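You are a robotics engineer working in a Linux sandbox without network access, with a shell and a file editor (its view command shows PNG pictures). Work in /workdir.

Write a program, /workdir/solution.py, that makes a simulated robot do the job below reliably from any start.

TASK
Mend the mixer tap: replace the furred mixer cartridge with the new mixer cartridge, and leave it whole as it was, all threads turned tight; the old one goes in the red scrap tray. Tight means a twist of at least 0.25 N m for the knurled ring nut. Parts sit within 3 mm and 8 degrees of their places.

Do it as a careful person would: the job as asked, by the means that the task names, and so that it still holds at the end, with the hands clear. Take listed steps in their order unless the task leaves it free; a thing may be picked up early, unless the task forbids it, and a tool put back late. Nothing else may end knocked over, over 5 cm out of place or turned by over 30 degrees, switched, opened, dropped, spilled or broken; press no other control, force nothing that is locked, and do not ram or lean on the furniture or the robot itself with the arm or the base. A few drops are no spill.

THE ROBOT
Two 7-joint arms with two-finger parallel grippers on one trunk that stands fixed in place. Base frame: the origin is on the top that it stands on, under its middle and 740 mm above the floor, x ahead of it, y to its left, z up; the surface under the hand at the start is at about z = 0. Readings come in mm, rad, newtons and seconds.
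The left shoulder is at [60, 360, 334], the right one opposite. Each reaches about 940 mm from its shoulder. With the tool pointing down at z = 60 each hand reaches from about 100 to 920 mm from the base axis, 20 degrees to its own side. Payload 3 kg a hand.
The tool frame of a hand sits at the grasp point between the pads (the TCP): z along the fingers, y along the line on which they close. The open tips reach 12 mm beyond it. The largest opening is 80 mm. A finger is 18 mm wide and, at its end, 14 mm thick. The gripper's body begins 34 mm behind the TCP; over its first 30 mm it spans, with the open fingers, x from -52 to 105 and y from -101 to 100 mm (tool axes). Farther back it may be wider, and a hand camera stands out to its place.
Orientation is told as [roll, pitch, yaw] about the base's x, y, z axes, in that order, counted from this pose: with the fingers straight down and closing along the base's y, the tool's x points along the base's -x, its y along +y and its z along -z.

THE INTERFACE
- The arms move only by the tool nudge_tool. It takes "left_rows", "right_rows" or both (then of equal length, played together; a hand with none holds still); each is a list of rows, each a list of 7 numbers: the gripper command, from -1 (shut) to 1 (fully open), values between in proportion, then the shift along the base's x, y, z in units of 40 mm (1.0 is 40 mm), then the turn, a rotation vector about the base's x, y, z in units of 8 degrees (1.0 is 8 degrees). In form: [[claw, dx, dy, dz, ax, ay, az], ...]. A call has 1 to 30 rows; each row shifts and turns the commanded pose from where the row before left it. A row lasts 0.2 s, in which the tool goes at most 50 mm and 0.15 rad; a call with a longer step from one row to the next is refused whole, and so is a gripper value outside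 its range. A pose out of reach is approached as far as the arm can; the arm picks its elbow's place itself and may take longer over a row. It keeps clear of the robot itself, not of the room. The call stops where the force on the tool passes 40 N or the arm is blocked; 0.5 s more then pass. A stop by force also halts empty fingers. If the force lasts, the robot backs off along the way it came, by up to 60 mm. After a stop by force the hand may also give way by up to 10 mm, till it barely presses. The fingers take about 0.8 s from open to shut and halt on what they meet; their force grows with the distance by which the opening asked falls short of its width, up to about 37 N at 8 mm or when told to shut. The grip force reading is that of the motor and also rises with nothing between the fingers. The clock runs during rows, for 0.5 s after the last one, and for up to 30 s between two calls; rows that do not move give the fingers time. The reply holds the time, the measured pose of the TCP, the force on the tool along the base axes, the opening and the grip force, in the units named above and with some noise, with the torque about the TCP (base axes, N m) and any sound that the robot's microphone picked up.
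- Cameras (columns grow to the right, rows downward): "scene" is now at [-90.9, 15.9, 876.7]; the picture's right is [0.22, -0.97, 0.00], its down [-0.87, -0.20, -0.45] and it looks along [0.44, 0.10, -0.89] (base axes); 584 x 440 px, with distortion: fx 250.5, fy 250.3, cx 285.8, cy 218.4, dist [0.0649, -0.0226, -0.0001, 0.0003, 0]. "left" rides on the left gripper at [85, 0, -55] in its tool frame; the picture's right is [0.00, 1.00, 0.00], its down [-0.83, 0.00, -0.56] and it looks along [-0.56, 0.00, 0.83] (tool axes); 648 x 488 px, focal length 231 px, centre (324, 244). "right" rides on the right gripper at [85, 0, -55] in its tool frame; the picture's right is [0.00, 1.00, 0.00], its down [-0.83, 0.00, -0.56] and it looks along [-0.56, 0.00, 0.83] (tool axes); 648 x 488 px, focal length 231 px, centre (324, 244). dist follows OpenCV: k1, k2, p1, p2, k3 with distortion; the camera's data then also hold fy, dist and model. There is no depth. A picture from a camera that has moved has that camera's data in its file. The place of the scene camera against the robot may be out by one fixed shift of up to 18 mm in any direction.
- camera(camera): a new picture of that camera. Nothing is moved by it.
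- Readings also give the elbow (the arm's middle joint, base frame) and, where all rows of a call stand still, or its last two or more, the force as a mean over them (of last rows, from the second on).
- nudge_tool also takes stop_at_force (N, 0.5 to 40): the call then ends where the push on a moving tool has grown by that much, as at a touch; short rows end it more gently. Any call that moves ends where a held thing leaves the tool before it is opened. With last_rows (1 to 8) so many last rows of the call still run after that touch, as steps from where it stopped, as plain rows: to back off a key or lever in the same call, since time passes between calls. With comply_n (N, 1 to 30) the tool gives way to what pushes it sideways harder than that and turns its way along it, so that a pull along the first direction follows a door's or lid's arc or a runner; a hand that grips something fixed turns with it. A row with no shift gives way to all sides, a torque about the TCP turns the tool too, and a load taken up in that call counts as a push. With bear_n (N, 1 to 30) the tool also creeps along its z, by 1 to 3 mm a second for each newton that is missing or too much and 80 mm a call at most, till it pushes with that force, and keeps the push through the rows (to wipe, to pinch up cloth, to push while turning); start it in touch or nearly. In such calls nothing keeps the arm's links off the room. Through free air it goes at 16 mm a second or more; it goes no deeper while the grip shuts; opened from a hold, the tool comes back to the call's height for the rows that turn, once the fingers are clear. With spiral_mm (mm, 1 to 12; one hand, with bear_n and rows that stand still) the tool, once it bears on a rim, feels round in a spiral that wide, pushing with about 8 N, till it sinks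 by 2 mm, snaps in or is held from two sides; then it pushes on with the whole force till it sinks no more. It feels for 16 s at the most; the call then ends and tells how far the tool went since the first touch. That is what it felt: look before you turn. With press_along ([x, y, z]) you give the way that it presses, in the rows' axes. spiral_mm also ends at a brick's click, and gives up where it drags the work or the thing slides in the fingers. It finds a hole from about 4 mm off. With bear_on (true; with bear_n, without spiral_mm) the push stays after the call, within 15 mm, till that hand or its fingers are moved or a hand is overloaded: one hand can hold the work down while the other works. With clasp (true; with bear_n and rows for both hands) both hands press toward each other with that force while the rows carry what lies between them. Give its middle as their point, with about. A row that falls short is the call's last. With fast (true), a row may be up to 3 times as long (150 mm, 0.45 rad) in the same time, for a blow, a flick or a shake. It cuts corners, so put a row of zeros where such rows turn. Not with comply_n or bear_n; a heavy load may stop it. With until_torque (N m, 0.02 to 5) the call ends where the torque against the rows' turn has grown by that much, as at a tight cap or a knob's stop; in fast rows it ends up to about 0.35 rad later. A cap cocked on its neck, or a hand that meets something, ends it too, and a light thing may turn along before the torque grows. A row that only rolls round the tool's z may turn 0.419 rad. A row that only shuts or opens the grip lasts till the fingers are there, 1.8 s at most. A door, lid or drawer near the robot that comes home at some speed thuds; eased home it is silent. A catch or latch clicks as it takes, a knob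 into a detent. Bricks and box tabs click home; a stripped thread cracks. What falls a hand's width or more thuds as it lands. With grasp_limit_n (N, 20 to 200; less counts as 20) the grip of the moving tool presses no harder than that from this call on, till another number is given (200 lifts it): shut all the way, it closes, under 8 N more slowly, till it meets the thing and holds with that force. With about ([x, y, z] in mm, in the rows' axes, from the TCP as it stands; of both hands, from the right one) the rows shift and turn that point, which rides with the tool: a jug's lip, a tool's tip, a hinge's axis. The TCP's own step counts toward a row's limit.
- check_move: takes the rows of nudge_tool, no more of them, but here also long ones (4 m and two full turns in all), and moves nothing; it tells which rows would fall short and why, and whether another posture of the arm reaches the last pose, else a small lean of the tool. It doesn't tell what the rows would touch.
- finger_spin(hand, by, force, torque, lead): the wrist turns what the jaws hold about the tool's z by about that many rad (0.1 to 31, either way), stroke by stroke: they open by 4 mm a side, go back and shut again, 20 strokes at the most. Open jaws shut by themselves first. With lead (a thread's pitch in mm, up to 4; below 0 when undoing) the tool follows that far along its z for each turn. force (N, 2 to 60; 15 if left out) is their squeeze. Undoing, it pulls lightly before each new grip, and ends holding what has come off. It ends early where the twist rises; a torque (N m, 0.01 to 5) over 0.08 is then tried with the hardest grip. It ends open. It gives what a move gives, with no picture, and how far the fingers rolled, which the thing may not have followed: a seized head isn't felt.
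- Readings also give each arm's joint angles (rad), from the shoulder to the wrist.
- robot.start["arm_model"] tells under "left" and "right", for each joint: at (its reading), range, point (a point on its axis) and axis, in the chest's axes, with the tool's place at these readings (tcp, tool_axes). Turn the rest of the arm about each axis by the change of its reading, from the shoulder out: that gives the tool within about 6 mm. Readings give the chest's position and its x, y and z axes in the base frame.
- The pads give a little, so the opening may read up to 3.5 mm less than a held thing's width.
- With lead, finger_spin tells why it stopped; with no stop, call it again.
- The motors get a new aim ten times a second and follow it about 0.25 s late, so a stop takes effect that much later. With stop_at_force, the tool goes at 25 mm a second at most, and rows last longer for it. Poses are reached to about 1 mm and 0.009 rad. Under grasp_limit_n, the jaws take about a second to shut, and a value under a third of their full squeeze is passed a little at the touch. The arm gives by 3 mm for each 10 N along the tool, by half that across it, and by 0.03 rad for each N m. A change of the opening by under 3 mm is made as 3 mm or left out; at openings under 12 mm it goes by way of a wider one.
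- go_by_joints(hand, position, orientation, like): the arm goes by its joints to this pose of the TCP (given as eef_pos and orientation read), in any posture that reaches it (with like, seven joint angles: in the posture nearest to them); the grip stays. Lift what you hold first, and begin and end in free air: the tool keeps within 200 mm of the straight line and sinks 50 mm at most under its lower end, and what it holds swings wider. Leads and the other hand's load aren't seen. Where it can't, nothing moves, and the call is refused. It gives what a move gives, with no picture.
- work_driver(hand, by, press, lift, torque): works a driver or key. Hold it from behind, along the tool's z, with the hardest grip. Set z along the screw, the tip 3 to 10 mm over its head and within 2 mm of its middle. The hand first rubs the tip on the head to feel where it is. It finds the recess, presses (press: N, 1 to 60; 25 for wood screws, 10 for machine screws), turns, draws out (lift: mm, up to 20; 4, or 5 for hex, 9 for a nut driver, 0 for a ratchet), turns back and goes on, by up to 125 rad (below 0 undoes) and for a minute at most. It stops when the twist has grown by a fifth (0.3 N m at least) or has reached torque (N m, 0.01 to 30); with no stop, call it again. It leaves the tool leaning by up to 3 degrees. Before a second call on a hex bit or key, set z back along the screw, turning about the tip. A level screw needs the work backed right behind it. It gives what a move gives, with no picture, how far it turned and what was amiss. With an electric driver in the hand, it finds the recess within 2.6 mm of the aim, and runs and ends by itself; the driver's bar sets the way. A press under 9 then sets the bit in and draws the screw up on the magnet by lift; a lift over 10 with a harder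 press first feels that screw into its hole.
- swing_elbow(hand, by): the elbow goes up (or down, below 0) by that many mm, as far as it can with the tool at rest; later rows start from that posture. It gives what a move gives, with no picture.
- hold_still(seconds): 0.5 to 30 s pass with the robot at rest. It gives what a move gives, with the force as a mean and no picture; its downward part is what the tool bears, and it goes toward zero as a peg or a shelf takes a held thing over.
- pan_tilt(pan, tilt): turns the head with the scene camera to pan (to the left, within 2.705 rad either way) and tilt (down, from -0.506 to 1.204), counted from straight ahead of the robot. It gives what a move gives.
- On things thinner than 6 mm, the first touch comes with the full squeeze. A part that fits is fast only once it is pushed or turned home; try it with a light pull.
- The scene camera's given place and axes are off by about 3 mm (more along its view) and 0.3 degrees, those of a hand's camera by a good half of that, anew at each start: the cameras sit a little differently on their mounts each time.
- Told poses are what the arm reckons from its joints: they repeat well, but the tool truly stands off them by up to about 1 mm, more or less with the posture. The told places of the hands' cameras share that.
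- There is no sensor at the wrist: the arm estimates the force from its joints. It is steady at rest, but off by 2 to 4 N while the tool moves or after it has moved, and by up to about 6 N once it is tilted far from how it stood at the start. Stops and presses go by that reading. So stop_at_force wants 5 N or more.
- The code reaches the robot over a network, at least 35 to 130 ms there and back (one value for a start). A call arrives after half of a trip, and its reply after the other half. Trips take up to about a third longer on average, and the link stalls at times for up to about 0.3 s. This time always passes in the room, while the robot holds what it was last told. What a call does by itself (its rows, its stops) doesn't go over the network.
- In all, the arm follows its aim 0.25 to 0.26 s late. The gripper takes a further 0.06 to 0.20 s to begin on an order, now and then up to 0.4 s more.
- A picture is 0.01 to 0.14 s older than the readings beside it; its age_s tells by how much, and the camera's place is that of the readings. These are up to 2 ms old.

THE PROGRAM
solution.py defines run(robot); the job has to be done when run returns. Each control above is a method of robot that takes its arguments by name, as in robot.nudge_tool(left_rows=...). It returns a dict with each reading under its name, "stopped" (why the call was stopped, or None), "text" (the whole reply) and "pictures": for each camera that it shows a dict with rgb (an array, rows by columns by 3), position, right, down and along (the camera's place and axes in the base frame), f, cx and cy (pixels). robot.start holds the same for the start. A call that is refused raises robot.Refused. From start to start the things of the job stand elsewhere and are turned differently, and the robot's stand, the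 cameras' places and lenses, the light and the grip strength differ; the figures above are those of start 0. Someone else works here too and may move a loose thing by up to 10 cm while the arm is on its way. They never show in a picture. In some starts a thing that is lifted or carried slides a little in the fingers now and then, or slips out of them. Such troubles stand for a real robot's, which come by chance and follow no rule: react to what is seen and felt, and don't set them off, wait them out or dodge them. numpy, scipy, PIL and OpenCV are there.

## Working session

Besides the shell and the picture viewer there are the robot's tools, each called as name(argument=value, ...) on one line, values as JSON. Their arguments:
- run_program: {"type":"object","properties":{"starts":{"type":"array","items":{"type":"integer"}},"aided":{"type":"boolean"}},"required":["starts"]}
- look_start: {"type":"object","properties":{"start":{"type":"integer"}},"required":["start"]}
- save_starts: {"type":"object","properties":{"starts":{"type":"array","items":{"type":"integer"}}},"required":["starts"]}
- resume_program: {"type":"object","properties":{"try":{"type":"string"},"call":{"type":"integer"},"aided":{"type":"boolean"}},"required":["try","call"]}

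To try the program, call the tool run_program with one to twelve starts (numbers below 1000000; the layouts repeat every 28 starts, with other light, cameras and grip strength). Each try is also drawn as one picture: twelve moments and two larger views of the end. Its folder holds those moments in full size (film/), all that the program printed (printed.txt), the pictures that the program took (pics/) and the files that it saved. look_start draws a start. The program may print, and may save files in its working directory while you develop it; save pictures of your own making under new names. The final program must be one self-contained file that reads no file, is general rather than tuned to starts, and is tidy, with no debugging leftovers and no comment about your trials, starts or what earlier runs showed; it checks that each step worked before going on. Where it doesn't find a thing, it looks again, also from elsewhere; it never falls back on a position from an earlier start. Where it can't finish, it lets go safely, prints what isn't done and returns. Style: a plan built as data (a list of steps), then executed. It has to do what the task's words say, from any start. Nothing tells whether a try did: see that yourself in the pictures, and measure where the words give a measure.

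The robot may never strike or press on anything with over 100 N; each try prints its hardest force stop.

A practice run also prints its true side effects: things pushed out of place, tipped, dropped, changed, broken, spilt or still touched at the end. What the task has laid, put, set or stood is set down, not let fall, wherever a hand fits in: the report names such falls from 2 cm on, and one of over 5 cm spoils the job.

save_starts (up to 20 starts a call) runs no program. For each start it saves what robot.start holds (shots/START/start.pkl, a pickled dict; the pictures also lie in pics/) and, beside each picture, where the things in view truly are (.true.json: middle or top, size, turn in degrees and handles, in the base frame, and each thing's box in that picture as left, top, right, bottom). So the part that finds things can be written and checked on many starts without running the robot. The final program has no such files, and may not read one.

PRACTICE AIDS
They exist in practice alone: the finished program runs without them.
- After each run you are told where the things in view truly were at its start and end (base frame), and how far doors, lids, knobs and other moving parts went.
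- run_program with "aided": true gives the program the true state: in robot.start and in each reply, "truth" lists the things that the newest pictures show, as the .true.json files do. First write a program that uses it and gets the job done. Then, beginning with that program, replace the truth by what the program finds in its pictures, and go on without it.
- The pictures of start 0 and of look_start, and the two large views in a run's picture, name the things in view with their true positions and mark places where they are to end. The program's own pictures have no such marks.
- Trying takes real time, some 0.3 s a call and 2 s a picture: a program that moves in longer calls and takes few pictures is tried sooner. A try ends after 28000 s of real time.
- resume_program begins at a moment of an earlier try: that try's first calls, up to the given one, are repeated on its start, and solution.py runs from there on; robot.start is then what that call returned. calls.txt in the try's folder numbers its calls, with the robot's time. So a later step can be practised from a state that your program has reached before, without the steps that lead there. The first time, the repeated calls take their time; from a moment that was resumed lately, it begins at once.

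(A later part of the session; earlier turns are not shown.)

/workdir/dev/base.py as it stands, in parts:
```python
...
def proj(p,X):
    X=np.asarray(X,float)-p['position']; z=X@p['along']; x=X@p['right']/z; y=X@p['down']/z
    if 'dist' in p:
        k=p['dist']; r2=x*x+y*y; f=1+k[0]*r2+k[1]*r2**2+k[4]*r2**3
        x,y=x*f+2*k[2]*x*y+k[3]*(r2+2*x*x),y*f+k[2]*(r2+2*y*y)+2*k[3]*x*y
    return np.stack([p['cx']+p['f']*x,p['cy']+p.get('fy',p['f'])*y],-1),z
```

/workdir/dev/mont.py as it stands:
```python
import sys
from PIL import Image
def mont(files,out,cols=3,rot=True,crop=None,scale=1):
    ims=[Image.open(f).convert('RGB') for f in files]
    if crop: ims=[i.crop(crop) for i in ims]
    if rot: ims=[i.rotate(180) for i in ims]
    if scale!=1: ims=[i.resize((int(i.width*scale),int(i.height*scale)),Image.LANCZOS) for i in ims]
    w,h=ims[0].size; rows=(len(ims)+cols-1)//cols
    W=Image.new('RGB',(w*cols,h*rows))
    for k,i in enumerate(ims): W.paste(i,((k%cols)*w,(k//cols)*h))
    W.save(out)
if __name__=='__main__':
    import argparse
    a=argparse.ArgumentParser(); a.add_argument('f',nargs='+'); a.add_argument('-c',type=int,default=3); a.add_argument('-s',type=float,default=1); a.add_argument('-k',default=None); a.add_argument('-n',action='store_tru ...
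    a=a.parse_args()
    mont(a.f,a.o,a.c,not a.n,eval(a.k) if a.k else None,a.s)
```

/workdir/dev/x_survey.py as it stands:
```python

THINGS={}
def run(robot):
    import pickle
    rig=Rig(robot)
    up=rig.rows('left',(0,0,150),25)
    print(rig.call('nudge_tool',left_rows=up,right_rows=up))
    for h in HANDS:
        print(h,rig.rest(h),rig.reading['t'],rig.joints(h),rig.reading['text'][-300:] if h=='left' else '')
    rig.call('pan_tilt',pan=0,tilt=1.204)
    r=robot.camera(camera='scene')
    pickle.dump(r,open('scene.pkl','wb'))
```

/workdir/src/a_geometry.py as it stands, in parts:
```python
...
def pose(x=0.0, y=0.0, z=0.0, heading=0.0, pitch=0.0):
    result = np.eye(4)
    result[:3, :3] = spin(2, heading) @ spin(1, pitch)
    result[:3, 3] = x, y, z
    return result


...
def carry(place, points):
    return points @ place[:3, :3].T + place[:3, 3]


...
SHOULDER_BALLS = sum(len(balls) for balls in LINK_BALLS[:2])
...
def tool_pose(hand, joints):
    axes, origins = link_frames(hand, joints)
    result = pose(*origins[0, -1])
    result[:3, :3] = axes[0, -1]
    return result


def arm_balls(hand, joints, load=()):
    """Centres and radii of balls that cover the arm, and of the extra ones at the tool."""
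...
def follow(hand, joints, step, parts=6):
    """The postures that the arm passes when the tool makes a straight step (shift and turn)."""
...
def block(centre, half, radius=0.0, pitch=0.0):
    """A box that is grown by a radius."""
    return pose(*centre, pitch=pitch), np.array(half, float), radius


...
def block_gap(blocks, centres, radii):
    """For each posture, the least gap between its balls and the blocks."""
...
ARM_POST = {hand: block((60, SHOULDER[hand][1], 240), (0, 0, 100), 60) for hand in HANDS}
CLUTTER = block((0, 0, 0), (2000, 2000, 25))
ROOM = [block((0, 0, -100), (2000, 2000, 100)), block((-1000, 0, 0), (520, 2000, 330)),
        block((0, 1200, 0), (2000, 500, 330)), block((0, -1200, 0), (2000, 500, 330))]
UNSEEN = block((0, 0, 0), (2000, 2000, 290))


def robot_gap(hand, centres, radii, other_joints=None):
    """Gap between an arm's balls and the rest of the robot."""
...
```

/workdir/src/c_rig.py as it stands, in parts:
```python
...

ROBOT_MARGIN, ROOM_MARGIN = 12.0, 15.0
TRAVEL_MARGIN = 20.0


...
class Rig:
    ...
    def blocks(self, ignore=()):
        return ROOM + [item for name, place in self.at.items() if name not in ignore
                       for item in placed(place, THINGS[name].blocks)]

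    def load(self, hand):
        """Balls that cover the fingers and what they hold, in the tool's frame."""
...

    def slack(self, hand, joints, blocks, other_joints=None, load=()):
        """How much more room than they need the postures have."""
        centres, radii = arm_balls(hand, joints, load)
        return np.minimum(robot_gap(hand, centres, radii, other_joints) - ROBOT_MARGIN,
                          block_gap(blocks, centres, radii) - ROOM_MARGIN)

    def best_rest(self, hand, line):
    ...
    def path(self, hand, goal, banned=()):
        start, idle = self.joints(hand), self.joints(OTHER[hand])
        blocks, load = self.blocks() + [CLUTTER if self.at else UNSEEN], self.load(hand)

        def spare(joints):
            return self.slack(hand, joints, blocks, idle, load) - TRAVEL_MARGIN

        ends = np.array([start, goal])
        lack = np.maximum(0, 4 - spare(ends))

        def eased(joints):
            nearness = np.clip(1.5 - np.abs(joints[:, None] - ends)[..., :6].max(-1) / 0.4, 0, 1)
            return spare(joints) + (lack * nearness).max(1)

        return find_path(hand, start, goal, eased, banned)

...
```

run_program(starts=[0,1,2,3], aided=true)

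```text
start 0: the program ran to its end; ended at 4 s after 3 calls; force stops 0; side effects: none; picture: runs/018_start0/film.png
truly, at the start (base frame, mm): mixer tap middle [133.0, 153.0, 53.0], turned -75.0 degrees; tap lever middle [133.0, 153.0, 150.0], turned -75.0 degrees; chrome shroud middle [160.0, 160.0, 109.0], turned -75.0 degrees; red scrap tray top [223.0, -54.0, 4.0], turned -92.0 degrees; leaflet middle [451.0, 178.0, 133.0], turned -85.0 degrees; red scrap tray middle [223.0, -54.0, 15.0], turned -92.0 degrees; grey spares tray middle [211.0, 414.0, 6.0], turned -89.0 degrees
truly, at the end (base frame, mm): mixer tap middle [133.0, 153.0, 53.0], turned -75.0 degrees; tap lever middle [133.0, 153.0, 150.0], turned -75.0 degrees; chrome shroud middle [160.0, 160.0, 109.0], turned -75.0 degrees; red scrap tray top [223.0, -54.0, 4.0], turned -92.0 degrees; leaflet middle [451.0, 178.0, 133.0], turned -85.0 degrees
None
left False 2.0 [-0.223 -0.571 -0.051  2.073 -0.028  1.639 -0.269] 0.719]
right_elbow: [124.9, -303.0, 649.1]
left joints allow a turn about the tool's z of: [5.236, -3.84]
right joints allow a turn about the tool's z of: [1.222, -4.363]
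chest position: [-0.1, 0.0, 333.9]
chest axes: [[1.0, 0.0, 0.0], [0.0, 1.0, 0.0], [0.0, 0.0, 1.0]]
head pan, tilt: [0.227, 1.105]
right False 2.0 [ 0.62   0.014  0.099  1.651 -0.002  1.477  0.719]

start 1: the program ran to its end; ended at 4 s after 3 calls; force stops 0; side effects: none; picture: runs/018_start1/film.png
truly, at the start (base frame, mm): mixer tap middle [94.0, 178.0, 53.0], turned -118.0 degrees; new mixer cartridge middle [219.0, 407.0, 44.0], turned -80.0 degrees; tap lever middle [94.0, 179.0, 150.0], turned -118.0 degrees; chrome shroud middle [119.0, 166.0, 109.0], turned -118.0 degrees; red scrap tray top [226.0, -54.0, 4.0], turned -87.0 degrees; leaflet middle [458.0, 183.0, 133.0], turned -80.0 degrees
truly, at the end (base frame, mm): mixer tap middle [94.0, 178.0, 53.0], turned -118.0 degrees; new mixer cartridge middle [219.0, 407.0, 44.0], turned -80.0 degrees; tap lever middle [94.0, 179.0, 150.0], turned -118.0 degrees; chrome shroud middle [119.0, 166.0, 109.0], turned -118.0 degrees; red scrap tray top [226.0, -54.0, 4.0], turned -87.0 degrees
None
left False 2.0 [-0.475 -0.52  -0.058  2.016 -0.03   1.646 -0.531] 0.721]
right_elbow: [206.1, -247.2, 603.0]
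left joints allow a turn about the tool's z of: [4.712, -3.84]
right joints allow a turn about the tool's z of: [1.396, -4.538]
chest position: [-0.1, -0.1, 334.0]
chest axes: [[1.0, 0.0, 0.0], [0.0, 1.0, 0.0], [0.0, 0.0, 1.0]]
head pan, tilt: [0.257, 1.22]
right False 2.0 [ 0.602  0.349  0.131  1.126 -0.045  1.669  0.721]

start 2: the program ran to its end; ended at 4 s after 3 calls; force stops 0; side effects: none; picture: runs/018_start2/film.png
truly, at the start (base frame, mm): mixer tap middle [107.0, 174.0, 53.0], turned -79.0 degrees; new mixer cartridge middle [217.0, 409.0, 44.0], turned -92.0 degrees; tap lever middle [107.0, 174.0, 150.0], turned -79.0 degrees; chrome shroud middle [134.0, 179.0, 109.0], turned -79.0 degrees; red scrap tray top [300.0, -32.0, 4.0], turned -107.0 degrees; leaflet middle [462.0, 284.0, 133.0], turned -96.0 degrees; grey spares tray middle [219.0, 409.0, 6.0], turned -92.0 degrees; red scrap tray middle [300.0, -32.0, 15.0], turned -107.0 degrees
truly, at the end (base frame, mm): mixer tap middle [107.0, 174.0, 53.0], turned -79.0 degrees; new mixer cartridge middle [217.0, 409.0, 44.0], turned -92.0 degrees; tap lever middle [107.0, 174.0, 150.0], turned -79.0 degrees; chrome shroud middle [134.0, 179.0, 109.0], turned -79.0 degrees; red scrap tray top [300.0, -32.0, 4.0], turned -107.0 degrees
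None
left False 2.0 [-0.389 -0.791 -0.026  2.22  -0.021  1.714 -0.408] 0.881]
right_elbow: [173.1, -276.8, 629.0]
left joints allow a turn about the tool's z of: [5.061, -4.189]
right joints allow a turn about the tool's z of: [1.222, -4.887]
chest position: [-0.1, 0.0, 334.1]
chest axes: [[1.0, 0.0, 0.0], [0.0, 1.0, 0.0], [0.0, 0.0, 1.0]]
head pan, tilt: [0.367, 1.23]
right False 2.0 [ 0.3    0.209  0.595  1.363 -0.115  1.602  0.881]

start 3: the program ran to its end; ended at 4 s after 3 calls; force stops 0; side effects: none; picture: runs/018_start3/film.png
truly, at the start (base frame, mm): mixer tap middle [83.0, 189.0, 53.0], turned -81.0 degrees; new mixer cartridge middle [251.0, 359.0, 44.0], turned -97.0 degrees; tap lever middle [83.0, 189.0, 150.0], turned -81.0 degrees; chrome shroud middle [110.0, 193.0, 109.0], turned -81.0 degrees; red scrap tray top [219.0, -38.0, 4.0], turned -102.0 degrees; leaflet middle [483.0, 152.0, 133.0], turned -77.0 degrees; grey spares tray middle [253.0, 359.0, 6.0], turned -97.0 degrees
truly, at the end (base frame, mm): mixer tap middle [83.0, 189.0, 53.0], turned -81.0 degrees; new mixer cartridge middle [251.0, 359.0, 44.0], turned -97.0 degrees; tap lever middle [83.0, 189.0, 150.0], turned -81.0 degrees; chrome shroud middle [110.0, 193.0, 109.0], turned -81.0 degrees; red scrap tray top [219.0, -38.0, 4.0], turned -102.0 degrees; leaflet middle [483.0, 152.0, 133.0], turned -77.0 degrees
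None
left False 2.0 [-0.374 -0.475 -0.012  2.072 -0.005  1.545 -0.384] 0.794]
right_elbow: [151.2, -274.1, 635.9]
left joints allow a turn about the tool's z of: [4.538, -3.665]
right joints allow a turn about the tool's z of: [1.222, -4.363]
chest position: [0.2, 0.1, 333.9]
chest axes: [[1.0, 0.0, 0.0], [0.0, 1.0, 0.0], [0.0, 0.0, 1.0]]
head pan, tilt: [0.555, 1.166]
right False 2.0 [ 0.695  0.14   0.099  1.407 -0.014  1.597  0.794]
```

```bash
cd /workdir; python3 - <<'EOF'
p='/workdir/src/a_geometry.py'; s=open(p).read()
s=s.replace("CLUTTER = block((0, 0, 0), (2000, 2000, 25))\n","")
s=s.replace("UNSEEN = block((0, 0, 0), (2000, 2000, 290))\n","")
s=s.replace("ROOM = [block((0, 0, -100), (2000, 2000, 100)), block((-1000, 0, 0), (520, 2000, 330)),\n        block((0, 1200, 0), (2000, 500, 330)), block((0, -1200, 0), (2000, 500, 330))]","ROOM = [block((-1000, 0, 0), (520, 2000, 330)), block((0, 1200, 0), (2000, 500, 330)),\n        block((0, -1200, 0), (2000, 500, 330))]")
open(p,'w').write(s)
p='/workdir/src/c_rig.py'; s=open(p).read()
s=s.replace('''    def slack(self, hand, joints, blocks, other_joints=None, load=()):
        """How much more room than they need the postures have."""
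        centres, radii = arm_balls(hand, joints, load)
        return np.minimum(robot_gap(hand, centres, radii, other_joints) - ROBOT_MARGIN,
                          block_gap(blocks, centres, radii) - ROOM_MARGIN)
''','''    @staticmethod
    def slack(hand, joints, blocks, other_joints=None, load=(), floor=0.0):
        """How much more room than they need the postures have."""
        centres, radii = arm_balls(hand, joints, load)
        height = (centres[..., 2] - radii)[:, SHOULDER_BALLS:].min(1) - floor
        return np.minimum(robot_gap(hand, centres, radii, other_joints) - ROBOT_MARGIN,
                          np.minimum(block_gap(blocks, centres, radii), height) - ROOM_MARGIN)
''')
s=s.replace("blocks, load = self.blocks() + [CLUTTER if self.at else UNSEEN], self.load(hand)","blocks, load = self.blocks(), self.load(hand)\n        floor = CLUTTER_HEIGHT if self.at else UNSEEN_HEIGHT")
s=s.replace("blocks, idle, load) - TRAVEL_MARGIN","blocks, idle, load, floor) - TRAVEL_MARGIN")
s=s.replace("ROBOT_MARGIN, ROOM_MARGIN = 12.0, 15.0\nTRAVEL_MARGIN = 20.0\n","ROBOT_MARGIN, ROOM_MARGIN, TRAVEL_MARGIN = 12.0, 15.0, 20.0\nCLUTTER_HEIGHT, UNSEEN_HEIGHT = 25.0, 290.0\n")
open(p,'w').write(s)
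EOF
cat > dev/mock.py <<'EOF'
import pickle, numpy as np
class Mock:
    class Refused(Exception): pass
    def __init__(s,G,start):
        s.G=G; s.start=pickle.load(open(f'/workdir/shots/{start}/start.pkl','rb'))
        s.q={h:np.array(s.start[h+'_joint angles']) for h in G.HANDS}; s.w={h:80. for h in G.HANDS}; s.n=0; s.log=[]
    def read(s):
        G=s.G; r={'t':s.n,'stopped':None,'text':''}; s.n+=1
        for h in G.HANDS:
            T=G.tool_pose(h,s.q[h])
            r[h+'_eef_pos']=T[:3,3]; r[h+'_orientation']=G.Rotation.from_matrix(T[:3,:3]@G.ZERO_ORIENTATION).as_euler('xyz')
            r[h+'_joint angles']=s.q[h].copy(); r[h+'_grip_width']=s.w[h]; r[h+'_contact_force']=np.zeros(3); r[h+'_moment']=np.zeros(3)
        return r
    def nudge_tool(s,**k):
        for h in s.G.HANDS:
            R=k.get(h+'_rows')
            if R is None: continue
            R=np.array(R); d=R[:,1:].sum(0)*([40]*3+[8*np.pi/180]*3)
            s.q[h]=s.G.follow(h,s.q[h],d)[-1]; s.w[h]=(R[-1,0]+1)*40
        return s.read()
    def go_by_joints(s,hand,position,orientation,like):
        s.log.append((hand,s.q[hand].copy(),np.array(like))); s.q[hand]=np.array(like); return s.read()
    def pan_tilt(s,**k): return s.read()
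    def camera(s,**k): return {}
EOF
cat src/a_geometry.py src/c_rig.py dev/x_survey.py > solution.py
cd /tmp && python3 - <<'EOF'
import sys,time; sys.path[:0]=['/workdir','/workdir/dev']
import solution as G, mock, io, contextlib
for s in range(28):
    m=mock.Mock(G,s); t=time.time()
    with contextlib.redirect_stdout(io.StringIO()) as f: G.run(m)
    print(s,len(m.log),round(time.time()-t,2),f.getvalue().count('True'),end=' | ')
EOF
```

```text
0 5 0.21 2 | 1 5 0.2 2 | 2 6 0.2 2 | 3 6 0.21 2 | 4 5 0.22 2 | 5 6 0.24 2 | 6 6 0.23 2 | 7 6 0.23 2 | 8 6 0.24 2 | 9 4 0.22 2 | 10 5 0.24 2 | 11 4 0.23 2 | 12 6 0.25 2 | 13 4 0.22 2 | 14 6 0.25 2 | 15 5 0.23 2 | 16 6 0.27 2 | 17 4 0.21 2 | 18 6 0.24 2 | 19 6 0.22 2 | 20 5 0.23 2 | 21 5 0.21 2 | 22 4 0.21 2 | 23 5 0.22 2 | 24 6 0.22 2 | 25 6 0.22 2 | 26 6 0.21 2 | 27 5 0.22 2 | 
```

run_program(starts=[0,1,2,3,4,5,6,7,8,9], aided=true)

```text
start 0: the program ran to its end; ended at 17 s after 8 calls; force stops 0; side effects: none; picture: runs/019_start0/film.png
truly, at the start (base frame, mm): mixer tap middle [133.0, 153.0, 53.0], turned -75.0 degrees; tap lever middle [133.0, 153.0, 150.0], turned -75.0 degrees; chrome shroud middle [160.0, 160.0, 109.0], turned -75.0 degrees; red scrap tray top [223.0, -54.0, 4.0], turned -92.0 degrees; leaflet middle [451.0, 178.0, 133.0], turned -85.0 degrees; red scrap tray middle [223.0, -54.0, 15.0], turned -92.0 degrees; grey spares tray middle [211.0, 414.0, 6.0], turned -89.0 degrees
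truly, at the end (base frame, mm): mixer tap middle [133.0, 153.0, 53.0], turned -75.0 degrees; new mixer cartridge middle [210.0, 414.0, 44.0], turned -89.0 degrees; tap lever middle [133.0, 153.0, 150.0], turned -75.0 degrees; chrome shroud middle [160.0, 160.0, 109.0], turned -75.0 degrees; red scrap tray top [223.0, -54.0, 4.0], turned -92.0 degrees
None
left True 6.6 [-1.754e+00 -7.000e-03 -1.660e-01  9.110e-01 -2.000e-03  2.234e+00
 -8.010e-01] .21, -0.1]
right_grip_width: 80.0
right_finger_force: 0.2
right_joint angles: [0.62, 0.012, 0.099, 1.651, -0.002, 1.477, 0.719]
right_elbow: [125.0, -303.0, 649.1]
chest position: [-0.1, 0.0, 333.9]
chest axes: [[1.0, 0.0001, 0.0], [-0.0001, 1.0, 0.0], [0.0, 0.0, 1.0]]
head pan, tilt: [0.227, 1.105]
right True 15.9 [-0.782  0.012 -1.157  0.892  0.017  2.246 -0.808]

start 1: the program ran to its end; ended at 17 s after 8 calls; force stops 0; side effects: none; picture: runs/019_start1/film.png
truly, at the start (base frame, mm): mixer tap middle [94.0, 178.0, 53.0], turned -118.0 degrees; new mixer cartridge middle [219.0, 407.0, 44.0], turned -80.0 degrees; tap lever middle [94.0, 179.0, 150.0], turned -118.0 degrees; chrome shroud middle [119.0, 166.0, 109.0], turned -118.0 degrees; red scrap tray top [226.0, -54.0, 4.0], turned -87.0 degrees; leaflet middle [458.0, 183.0, 133.0], turned -80.0 degrees
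truly, at the end (base frame, mm): mixer tap middle [94.0, 178.0, 53.0], turned -118.0 degrees; new mixer cartridge middle [219.0, 407.0, 44.0], turned -80.0 degrees; tap lever middle [94.0, 179.0, 150.0], turned -118.0 degrees; chrome shroud middle [119.0, 166.0, 109.0], turned -118.0 degrees; red scrap tray top [226.0, -54.0, 4.0], turned -87.0 degrees
None
left True 5.1 [-1.723e+00  7.000e-03 -2.010e-01  8.900e-01  2.000e-03  2.248e+00
 -8.030e-01] 7]
right_grip_width: 80.1
right_finger_force: 0.1
right_joint angles: [0.602, 0.347, 0.131, 1.127, -0.045, 1.669, 0.721]
right_elbow: [206.1, -247.2, 603.0]
chest position: [-0.1, -0.1, 334.0]
chest axes: [[1.0, 0.0001, 0.0], [-0.0001, 1.0, 0.0001], [0.0, -0.0001, 1.0]]
head pan, tilt: [0.257, 1.22]
right True 15.2 [-1.330e+00 -3.000e-03 -5.880e-01  9.060e-01  2.000e-03  2.239e+00
 -7.990e-01]

start 2: the program ran to its end; ended at 16 s after 9 calls; force stops 0; side effects: none; picture: runs/019_start2/film.png
truly, at the start (base frame, mm): mixer tap middle [107.0, 174.0, 53.0], turned -79.0 degrees; new mixer cartridge middle [217.0, 409.0, 44.0], turned -92.0 degrees; tap lever middle [107.0, 174.0, 150.0], turned -79.0 degrees; chrome shroud middle [134.0, 179.0, 109.0], turned -79.0 degrees; red scrap tray top [300.0, -32.0, 4.0], turned -107.0 degrees; leaflet middle [462.0, 284.0, 133.0], turned -96.0 degrees; grey spares tray middle [219.0, 409.0, 6.0], turned -92.0 degrees; red scrap tray middle [300.0, -32.0, 15.0], turned -107.0 degrees
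truly, at the end (base frame, mm): mixer tap middle [107.0, 174.0, 53.0], turned -79.0 degrees; new mixer cartridge middle [217.0, 409.0, 44.0], turned -92.0 degrees; tap lever middle [107.0, 174.0, 150.0], turned -79.0 degrees; chrome shroud middle [134.0, 179.0, 109.0], turned -79.0 degrees; red scrap tray top [300.0, -32.0, 4.0], turned -107.0 degrees
None
left True 6.2 [-1.768e+00  0.000e+00 -1.520e-01  8.990e-01  2.000e-03  2.243e+00
 -8.030e-01]  0.17, 0.01]
right_grip_width: 80.0
right_finger_force: 0.1
right_joint angles: [0.3, 0.209, 0.595, 1.363, -0.117, 1.604, 0.881]
right_elbow: [173.1, -276.8, 629.0]
chest position: [-0.1, 0.0, 334.1]
chest axes: [[1.0, 0.0002, 0.0], [-0.0002, 1.0, 0.0], [0.0, 0.0, 1.0]]
head pan, tilt: [0.367, 1.23]
right True 14.9 [-1.419e+00 -3.000e-03 -4.970e-01  9.040e-01 -2.000e-03  2.239e+00
 -7.990e-01]

start 3: the program ran to its end; ended at 16 s after 9 calls; force stops 0; side effects: none; picture: runs/019_start3/film.png
truly, at the start (base frame, mm): mixer tap middle [83.0, 189.0, 53.0], turned -81.0 degrees; new mixer cartridge middle [251.0, 359.0, 44.0], turned -97.0 degrees; tap lever middle [83.0, 189.0, 150.0], turned -81.0 degrees; chrome shroud middle [110.0, 193.0, 109.0], turned -81.0 degrees; red scrap tray top [219.0, -38.0, 4.0], turned -102.0 degrees; leaflet middle [483.0, 152.0, 133.0], turned -77.0 degrees; grey spares tray middle [253.0, 359.0, 6.0], turned -97.0 degrees
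truly, at the end (base frame, mm): mixer tap middle [83.0, 189.0, 53.0], turned -81.0 degrees; new mixer cartridge middle [251.0, 359.0, 44.0], turned -97.0 degrees; tap lever middle [83.0, 189.0, 150.0], turned -81.0 degrees; chrome shroud middle [110.0, 193.0, 109.0], turned -81.0 degrees; red scrap tray top [219.0, -38.0, 4.0], turned -102.0 degrees
None
left True 6.9 [-1.714e+00 -2.000e-03 -2.020e-01  9.040e-01 -2.000e-03  2.239e+00
 -7.960e-01] 08, -0.06, -0.09]
right_grip_width: 80.1
right_finger_force: 0.0
right_joint angles: [0.695, 0.138, 0.099, 1.408, -0.014, 1.595, 0.794]
right_elbow: [151.2, -274.1, 635.9]
chest position: [0.2, 0.1, 333.9]
chest axes: [[1.0, 0.0, 0.0], [0.0, 1.0, 0.0], [0.0, 0.0, 1.0]]
head pan, tilt: [0.555, 1.166]
right True 14.8 [-1.230e+00  3.000e-03 -6.930e-01  8.970e-01  2.000e-03  2.244e+00
 -8.060e-01]

start 4: the program ran to its end; ended at 16 s after 8 calls; force stops 0; side effects: none; picture: runs/019_start4/film.png
truly, at the start (base frame, mm): mixer tap middle [136.0, -93.0, 53.0], turned 42.0 degrees; new mixer cartridge middle [-119.0, -174.0, 44.0], turned 48.0 degrees; tap lever middle [136.0, -93.0, 150.0], turned 42.0 degrees; chrome shroud middle [117.0, -73.0, 109.0], turned 42.0 degrees; red scrap tray top [232.0, 88.0, 4.0], turned 20.0 degrees
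truly, at the end (base frame, mm): mixer tap middle [136.0, -93.0, 53.0], turned 42.0 degrees; new mixer cartridge middle [-119.0, -174.0, 44.0], turned 48.0 degrees; tap lever middle [136.0, -93.0, 150.0], turned 42.0 degrees; chrome shroud middle [117.0, -73.0, 109.0], turned 42.0 degrees; red scrap tray top [232.0, 88.0, 4.0], turned 20.0 degrees
None
left True 9.4 [-1.239e+00  5.000e-03 -6.840e-01  8.950e-01  2.000e-03  2.246e+00
 -8.010e-01] .1, -0.07]
right_grip_width: 79.9
right_finger_force: 0.2
right_joint angles: [-0.122, -0.534, -0.051, 2.028, -0.026, 1.649, -0.169]
right_elbow: [-30.2, -352.8, 648.1]
chest position: [-0.1, -0.3, 334.0]
chest axes: [[1.0, 0.0, 0.0], [0.0, 1.0, 0.0], [0.0, 0.0, 1.0]]
head pan, tilt: [-0.408, 1.216]
right True 14.2 [-1.67  -0.005 -0.248  0.908 -0.005  2.238 -0.798]

start 5: the program ran to its end; ended at 15 s after 9 calls; force stops 0; side effects: none; picture: runs/019_start5/film.png
truly, at the start (base frame, mm): mixer tap middle [106.0, 169.0, 53.0], turned -80.0 degrees; new mixer cartridge middle [216.0, 414.0, 44.0], turned -91.0 degrees; tap lever middle [105.0, 169.0, 150.0], turned -80.0 degrees; chrome shroud middle [133.0, 174.0, 109.0], turned -80.0 degrees; red scrap tray top [213.0, -27.0, 4.0], turned -91.0 degrees; leaflet middle [460.0, 148.0, 133.0], turned -77.0 degrees; grey spares tray middle [218.0, 414.0, 6.0], turned -91.0 degrees
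truly, at the end (base frame, mm): mixer tap middle [106.0, 169.0, 53.0], turned -80.0 degrees; new mixer cartridge middle [216.0, 414.0, 44.0], turned -91.0 degrees; tap lever middle [105.0, 169.0, 150.0], turned -80.0 degrees; chrome shroud middle [133.0, 174.0, 109.0], turned -80.0 degrees; red scrap tray top [213.0, -27.0, 4.0], turned -91.0 degrees
None
left True 6.3 [-1.749e+00  5.000e-03 -1.710e-01  8.940e-01 -2.000e-03  2.246e+00
 -7.990e-01]  0.05, 0.0]
right_grip_width: 79.9
right_finger_force: 0.1
right_joint angles: [0.609, 0.469, 0.101, 1.072, -0.047, 1.602, 0.7]
right_elbow: [232.1, -229.0, 579.0]
chest position: [-0.1, 0.0, 333.9]
chest axes: [[1.0, 0.0001, 0.0], [-0.0001, 1.0, 0.0], [0.0, 0.0, 1.0]]
head pan, tilt: [0.209, 1.251]
right True 13.6 [-1.499  0.005 -0.428  0.894  0.005  2.246 -0.803]

start 6: the program ran to its end; ended at 17 s after 9 calls; force stops 0; side effects: none; picture: runs/019_start6/film.png
truly, at the start (base frame, mm): mixer tap middle [118.0, 190.0, 53.0], turned -90.0 degrees; new mixer cartridge middle [219.0, 414.0, 44.0], turned -84.0 degrees; tap lever middle [118.0, 190.0, 150.0], turned -90.0 degrees; chrome shroud middle [146.0, 190.0, 109.0], turned -90.0 degrees; red scrap tray top [232.0, -12.0, 4.0], turned -87.0 degrees; leaflet middle [470.0, 129.0, 133.0], turned -74.0 degrees; grey spares tray middle [221.0, 414.0, 6.0], turned -84.0 degrees
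truly, at the end (base frame, mm): mixer tap middle [118.0, 190.0, 53.0], turned -90.0 degrees; new mixer cartridge middle [219.0, 414.0, 44.0], turned -84.0 degrees; tap lever middle [118.0, 190.0, 150.0], turned -90.0 degrees; chrome shroud middle [146.0, 190.0, 109.0], turned -90.0 degrees; red scrap tray top [232.0, -12.0, 4.0], turned -87.0 degrees
None
left True 6.1 [-1.751e+00 -7.000e-03 -1.680e-01  9.110e-01 -2.000e-03  2.232e+00
 -8.010e-01]  0.04, -0.01]
right_grip_width: 80.1
right_finger_force: 0.0
right_joint angles: [0.66, 0.38, 0.108, 1.21, -0.04, 1.555, 0.761]
right_elbow: [206.9, -235.0, 597.1]
chest position: [0.2, -0.1, 334.1]
chest axes: [[1.0, 0.0001, 0.0], [-0.0001, 1.0, 0.0], [0.0, 0.0, 1.0]]
head pan, tilt: [0.307, 1.232]
right True 15.5 [-1.477e+00  0.000e+00 -4.430e-01  8.990e-01 -2.000e-03  2.241e+00
 -8.050e-01]

start 7: the program ran to its end; ended at 16 s after 9 calls; force stops 0; side effects: none; picture: runs/019_start7/film.png
truly, at the start (base frame, mm): mixer tap middle [120.0, 180.0, 53.0], turned -88.0 degrees; new mixer cartridge middle [256.0, 405.0, 44.0], turned -79.0 degrees; tap lever middle [119.0, 180.0, 150.0], turned -88.0 degrees; chrome shroud middle [147.0, 181.0, 109.0], turned -88.0 degrees; red scrap tray top [202.0, -49.0, 4.0], turned -61.0 degrees; leaflet middle [477.0, 200.0, 133.0], turned -96.0 degrees; grey spares tray middle [258.0, 405.0, 6.0], turned -79.0 degrees
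truly, at the end (base frame, mm): mixer tap middle [120.0, 180.0, 53.0], turned -88.0 degrees; new mixer cartridge middle [256.0, 405.0, 44.0], turned -79.0 degrees; tap lever middle [119.0, 180.0, 150.0], turned -88.0 degrees; chrome shroud middle [147.0, 181.0, 109.0], turned -88.0 degrees; red scrap tray top [202.0, -49.0, 4.0], turned -61.0 degrees
None
left True 6.5 [-1.810e+00  3.000e-03 -1.080e-01  8.950e-01 -2.000e-03  2.244e+00
 -8.050e-01] .12, 0.09]
right_grip_width: 80.0
right_finger_force: 0.1
right_joint angles: [0.665, 0.394, 0.07, 1.143, -0.028, 1.606, 0.728]
right_elbow: [212.2, -234.0, 594.0]
chest position: [-0.0, 0.2, 333.9]
chest axes: [[1.0, 0.0002, 0.0], [-0.0002, 1.0, 0.0], [0.0, 0.0, 1.0]]
head pan, tilt: [0.372, 1.194]
right True 15.0 [-1.487e+00 -2.000e-03 -4.290e-01  9.020e-01 -2.000e-03  2.241e+00
 -7.990e-01]

start 8: the program ran to its end; ended at 18 s after 9 calls; force stops 0; side effects: none; picture: runs/019_start8/film.png
truly, at the start (base frame, mm): mixer tap middle [164.0, 140.0, 53.0], turned -76.0 degrees; new mixer cartridge middle [248.0, 403.0, 44.0], turned -67.0 degrees; tap lever middle [163.0, 140.0, 150.0], turned -76.0 degrees; chrome shroud middle [191.0, 147.0, 109.0], turned -76.0 degrees; red scrap tray top [197.0, -37.0, 4.0], turned -89.0 degrees; leaflet middle [467.0, 87.0, 133.0], turned -80.0 degrees; grey spares tray middle [249.0, 403.0, 6.0], turned -67.0 degrees
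truly, at the end (base frame, mm): mixer tap middle [164.0, 140.0, 53.0], turned -76.0 degrees; new mixer cartridge middle [248.0, 403.0, 44.0], turned -67.0 degrees; tap lever middle [163.0, 140.0, 150.0], turned -76.0 degrees; chrome shroud middle [191.0, 147.0, 109.0], turned -76.0 degrees; red scrap tray top [197.0, -37.0, 4.0], turned -89.0 degrees
None
left True 6.2 [-1.724e+00  5.000e-03 -1.990e-01  8.900e-01  2.000e-03  2.248e+00
 -8.050e-01] 05, 0.17]
right_grip_width: 79.9
right_finger_force: 0.1
right_joint angles: [0.588, 0.585, 0.082, 0.866, -0.047, 1.691, 0.653]
right_elbow: [258.1, -219.0, 552.0]
chest position: [0.1, -0.0, 334.0]
chest axes: [[1.0, 0.0002, 0.0], [-0.0002, 1.0, 0.0], [0.0, 0.0, 1.0]]
head pan, tilt: [0.374, 1.204]
right True 16.0 [-1.464  0.005 -0.457  0.894  0.     2.243 -0.801]

start 9: the program ran to its end; ended at 16 s after 7 calls; force stops 0; side effects: none; picture: runs/019_start9/film.png
truly, at the start (base frame, mm): mixer tap middle [202.0, 72.0, 53.0], turned -109.0 degrees; new mixer cartridge middle [259.0, 291.0, 44.0], turned -79.0 degrees; tap lever middle [201.0, 73.0, 150.0], turned -109.0 degrees; chrome shroud middle [228.0, 64.0, 109.0], turned -109.0 degrees; red scrap tray top [268.0, -136.0, 4.0], turned -94.0 degrees; leaflet middle [467.0, 129.0, 133.0], turned -93.0 degrees; grey spares tray middle [261.0, 291.0, 6.0], turned -79.0 degrees
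truly, at the end (base frame, mm): mixer tap middle [202.0, 72.0, 53.0], turned -109.0 degrees; new mixer cartridge middle [259.0, 291.0, 44.0], turned -79.0 degrees; tap lever middle [201.0, 73.0, 150.0], turned -109.0 degrees; chrome shroud middle [228.0, 64.0, 109.0], turned -109.0 degrees; red scrap tray top [268.0, -136.0, 4.0], turned -94.0 degrees
None
left True 7.0 [-1.696 -0.005 -0.223  0.908  0.     2.238 -0.799] .01, -0.06]
right_grip_width: 80.1
right_finger_force: 0.0
right_joint angles: [0.271, 0.005, 0.094, 1.504, 0.0, 1.632, 0.365]
right_elbow: [138.7, -330.0, 649.9]
chest position: [0.1, -0.2, 334.0]
chest axes: [[1.0, 0.0001, 0.0], [-0.0001, 1.0, 0.0], [0.0, 0.0, 1.0]]
head pan, tilt: [-0.059, 1.119]
right True 14.4 [-0.888 -0.005 -1.023  0.904 -0.007  2.241 -0.801]
```

```bash
cd /workdir; ls runs/019_start4 runs/019_start4/pics; python3 dev/mont.py runs/019_start{0,1,3,4,8,9}/pics/00[6-9]_scene.png -c 3 -n; python3 - <<'EOF'
import pickle
r=pickle.load(open('/workdir/runs/019_start4/scene.pkl','rb'))
for t in r['truth']: print(t)
print({k:v for k,v in r['pictures']['scene'].items() if k!='rgb'})
EOF
```

```text
runs/019_start4:
calls.txt
film
film.png
pics
printed.txt
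scene.pkl
solution.py

runs/019_start4/pics:
000_left.json
000_left.png
000_right.json
000_right.png
000_scene.json
000_scene.png
010_scene.json
010_scene.png
{'name': 'mixer tap', 'centre': [136.0, -93.0, 53.0], 'size': [150.0, 185.0, 105.0], 'yaw': 42.0, 'tilt': 0, 'foot_top_z': [0.0, 105.0]}
{'name': 'new mixer cartridge', 'centre': [-119.0, -174.0, 44.0], 'size': [35.0, 38.0, 79.0], 'yaw': 48.0, 'tilt': 0, 'foot_top_z': [4.0, 83.0]}
{'name': 'tap lever', 'centre': [136.0, -93.0, 150.0], 'size': [48.0, 104.0, 36.0], 'yaw': 42.0, 'tilt': 3, 'foot_top_z': [130.0, 170.0]}
{'name': 'chrome shroud', 'centre': [117.0, -73.0, 109.0], 'size': [55.0, 55.0, 31.0], 'yaw': 42.0, 'tilt': 0, 'foot_top_z': [93.0, 124.0]}
{'name': 'red scrap tray', 'top': [232.0, 88.0, 4.0], 'size': [118.0, 118.0], 'yaw': 20.0}
{'position': array([-97.5,  -0. , 870.5]), 'right': array([-2.e-04, -1.e+00,  0.e+00]), 'down': array([-9.319e-01,  1.000e-04, -3.627e-01]), 'along': array([ 3.627e-01, -1.000e-04, -9.319e-01]), 'f': 263.3, 'cx': 285.8, 'cy': 218.4, 'fy': 263.1, 'dist': array([ 0.0649, -0.0226, -0.0001,  0.0003,  0.    ]), 'model': 'radial', 'age_s': 0.067}Traceback (most recent call last):
  File "/workdir/dev/mont.py", line 16, in <module>
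    mont(a.f,a.o,a.c,not a.n,eval(a.k) if a.k else None,a.s)
    ~~~~^^^^^^^^^^^^^^^^^^^^^^^^^^^^^^^^^^^^^^^^^^^^^^^^^^^^
  File "/workdir/dev/mont.py", line 4, in mont
    ims=[Image.open(f).convert('RGB') for f in files]
         ~~~~~~~~~~^^^
    fp = builtins.open(filename, "rb")
FileNotFoundError: [Errno 2] No such file or directory: 'runs/019_start0/pics/00[6-9]_scene.png'
```

View /workdir/m0.png

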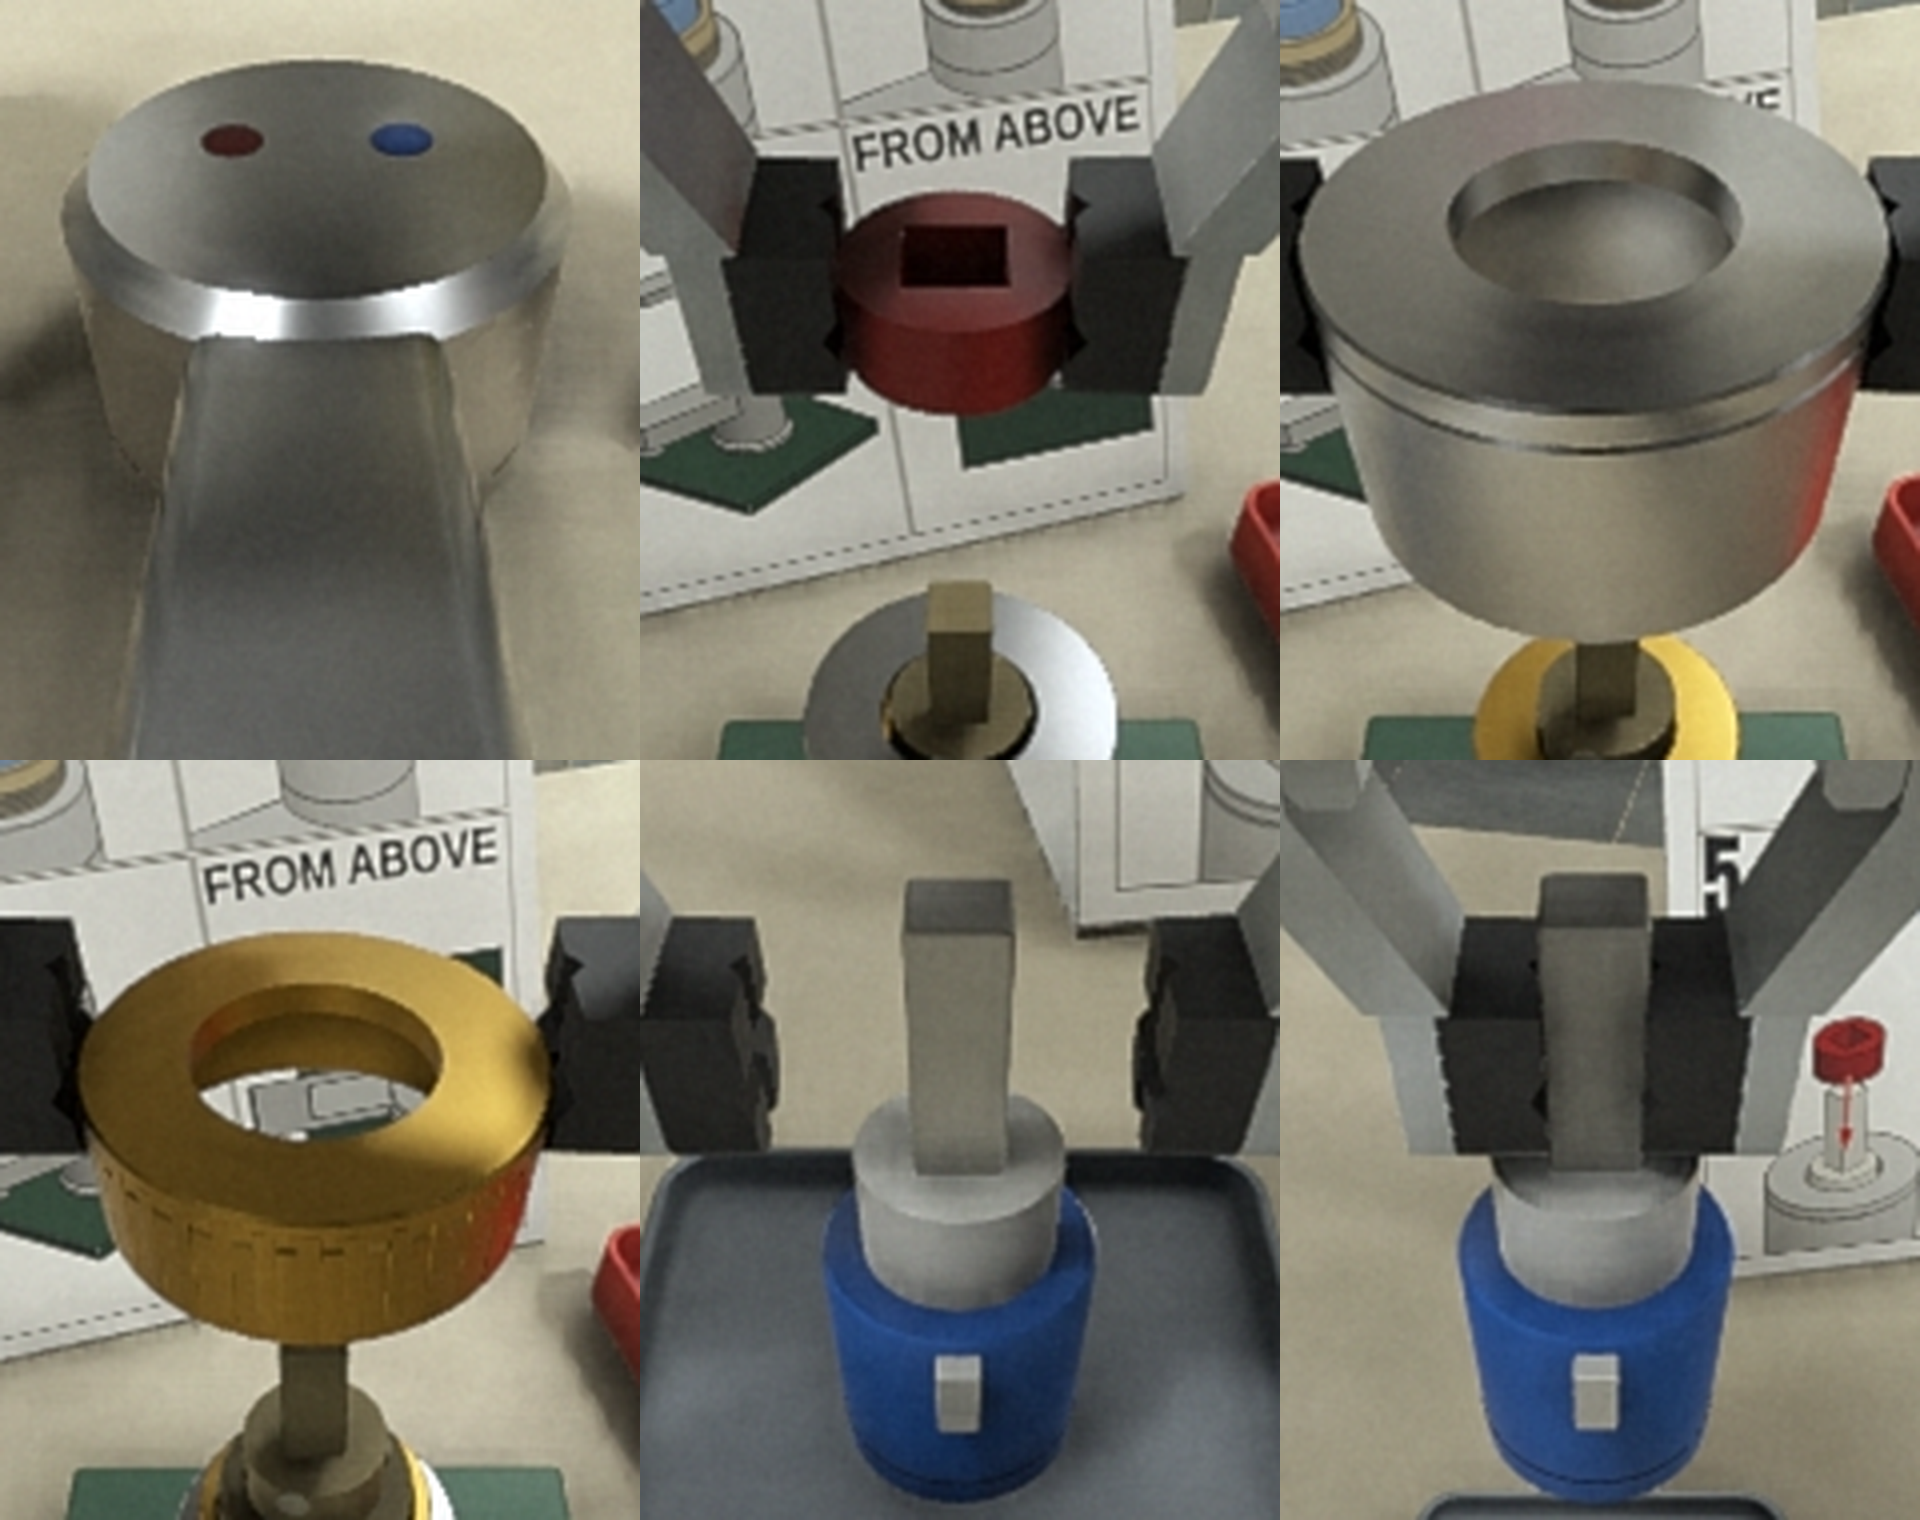

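```bash
cd /workdir; python3 dev/mont.py $(for s in 0 1 3 4 8 9; do ls runs/019_start$s/pics/*_scene.png | tail -1; done) -c 3 -n
```

```text
(no output)
```

View /workdir/m0.png

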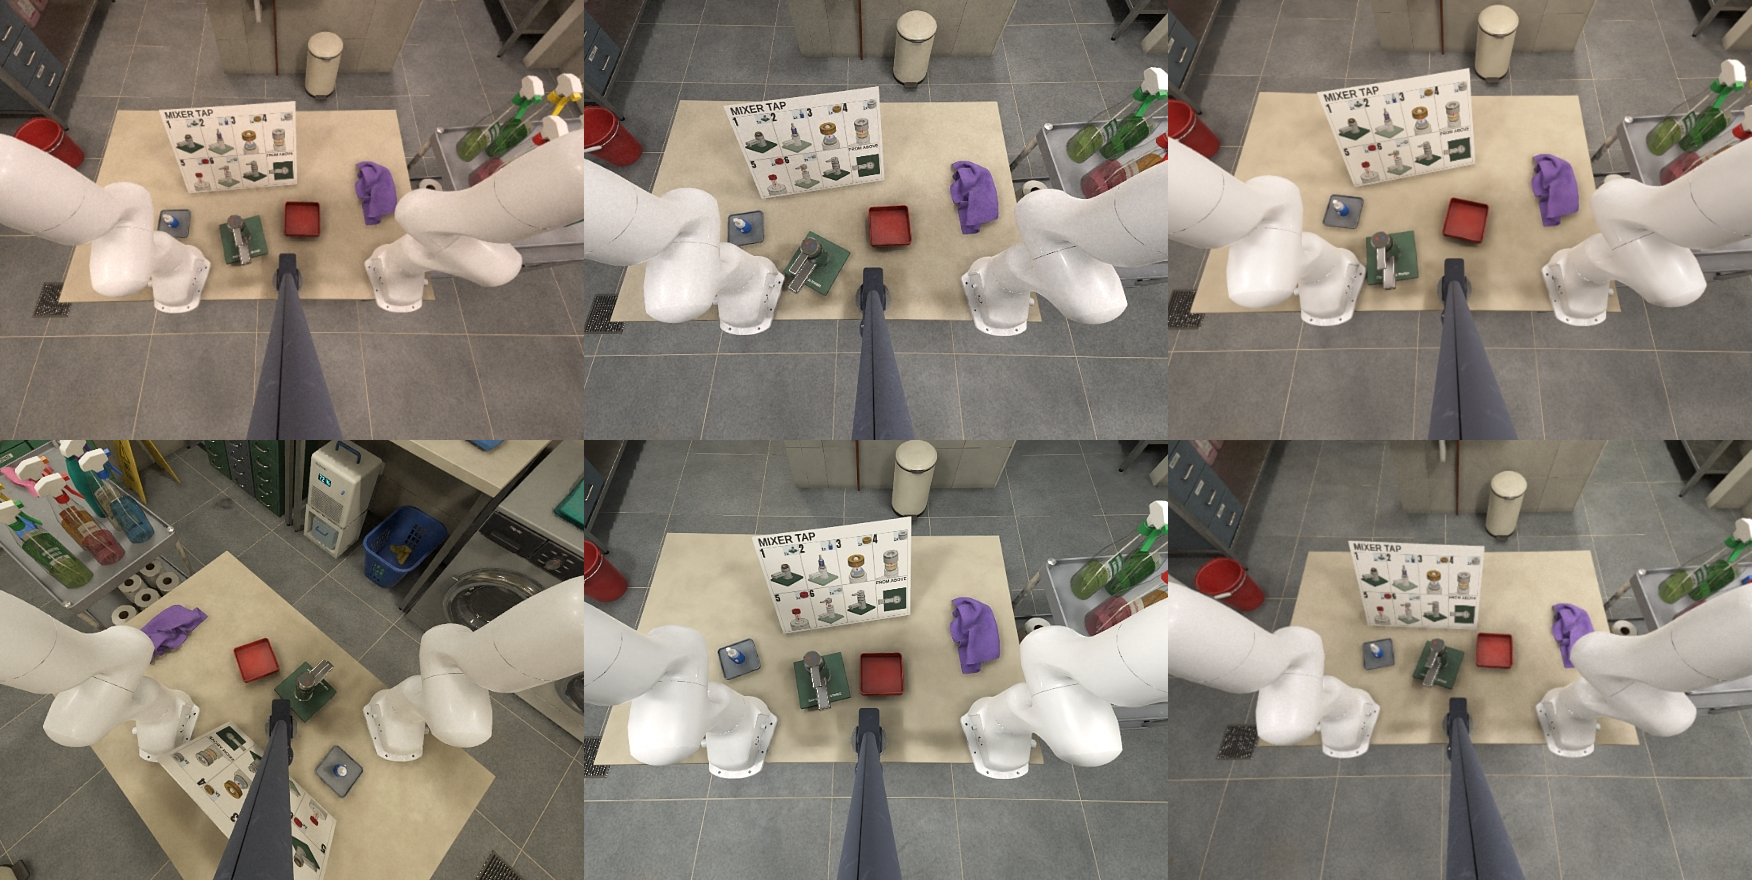

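```bash
cd /workdir; cat > dev/util.py <<'EOF'
import sys,json,glob,pickle,os
import numpy as np, cv2
from PIL import Image
def load(f):
    f=f.replace('.png','').replace('.json','')
    d=json.load(open(f+'.json')); d={k:(np.array(v) if isinstance(v,list) else v) for k,v in d.items()}
    d['rgb']=np.array(Image.open(f+'.png').convert('RGB')); return d
def lib(*parts):
    import types
    m=types.ModuleType('G'); sys.modules['G']=m
    src=''.join(open(f).read() for f in sorted(glob.glob('/workdir/src/*.py')) if not parts or os.path.basename(f)[0] in parts)
    open('/tmp/G.py','w').write(src); exec(compile(src,'/tmp/G.py','exec'),m.__dict__); return m
def save(ims,cols=3,out='/workdir/m0.png'):
    h=max(i.shape[0] for i in ims); w=max(i.shape[1] for i in ims); rows=(len(ims)+cols-1)//cols
    W=np.zeros((h*rows,w*cols,3),np.uint8)
    for k,i in enumerate(ims):
        if i.ndim==2: i=np.dstack([i]*3)
        W[(k//cols)*h:(k//cols)*h+i.shape[0],(k%cols)*w:(k%cols)*w+i.shape[1]]=i
    Image.fromarray(W).save(out)
def dots(im,px,col,s=1,o=(0,0),r=1):
    for p in np.reshape(px,(-1,2)):
        if np.isfinite(p).all() and abs(p).max()<5000: cv2.circle(im,tuple(int(round(x*16)) for x in ((p-o+.5)*s-.5)),int(r*16),col,-1,cv2.LINE_AA,4)
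EOF
python3 - <<'EOF'
import sys; sys.path.insert(0,'dev')
from util import *; from base import proj
G=lib('a')
L=G.pose(467,129,0,np.radians(-93-90))
ims=[]
for f in ['011_start9/pics/002_right','011_start9/pics/005_left','011_start9/pics/008_left','011_start9/pics/009_right','011_start9/pics/012_right','011_start9/pics/015_right']:
    p=load('runs/'+f); im=p['rgb'].copy()
    for a,b in [((96.5,-210,0),(96.5,210,0)),((96.5,-210,0),(-33,-210,265)),((96.5,210,0),(-33,210,265)),((-33,-210,265),(-33,210,265)),((-96.5,-210,0),(-96.5,210,0))]:
        px,z=proj(p,G.carry(L,np.linspace(a,b,20))); dots(im,px[z>0],(255,0,255))
    ims.append(im[::-1,::-1])
save(ims)
EOF
```

```text
(no output)
```

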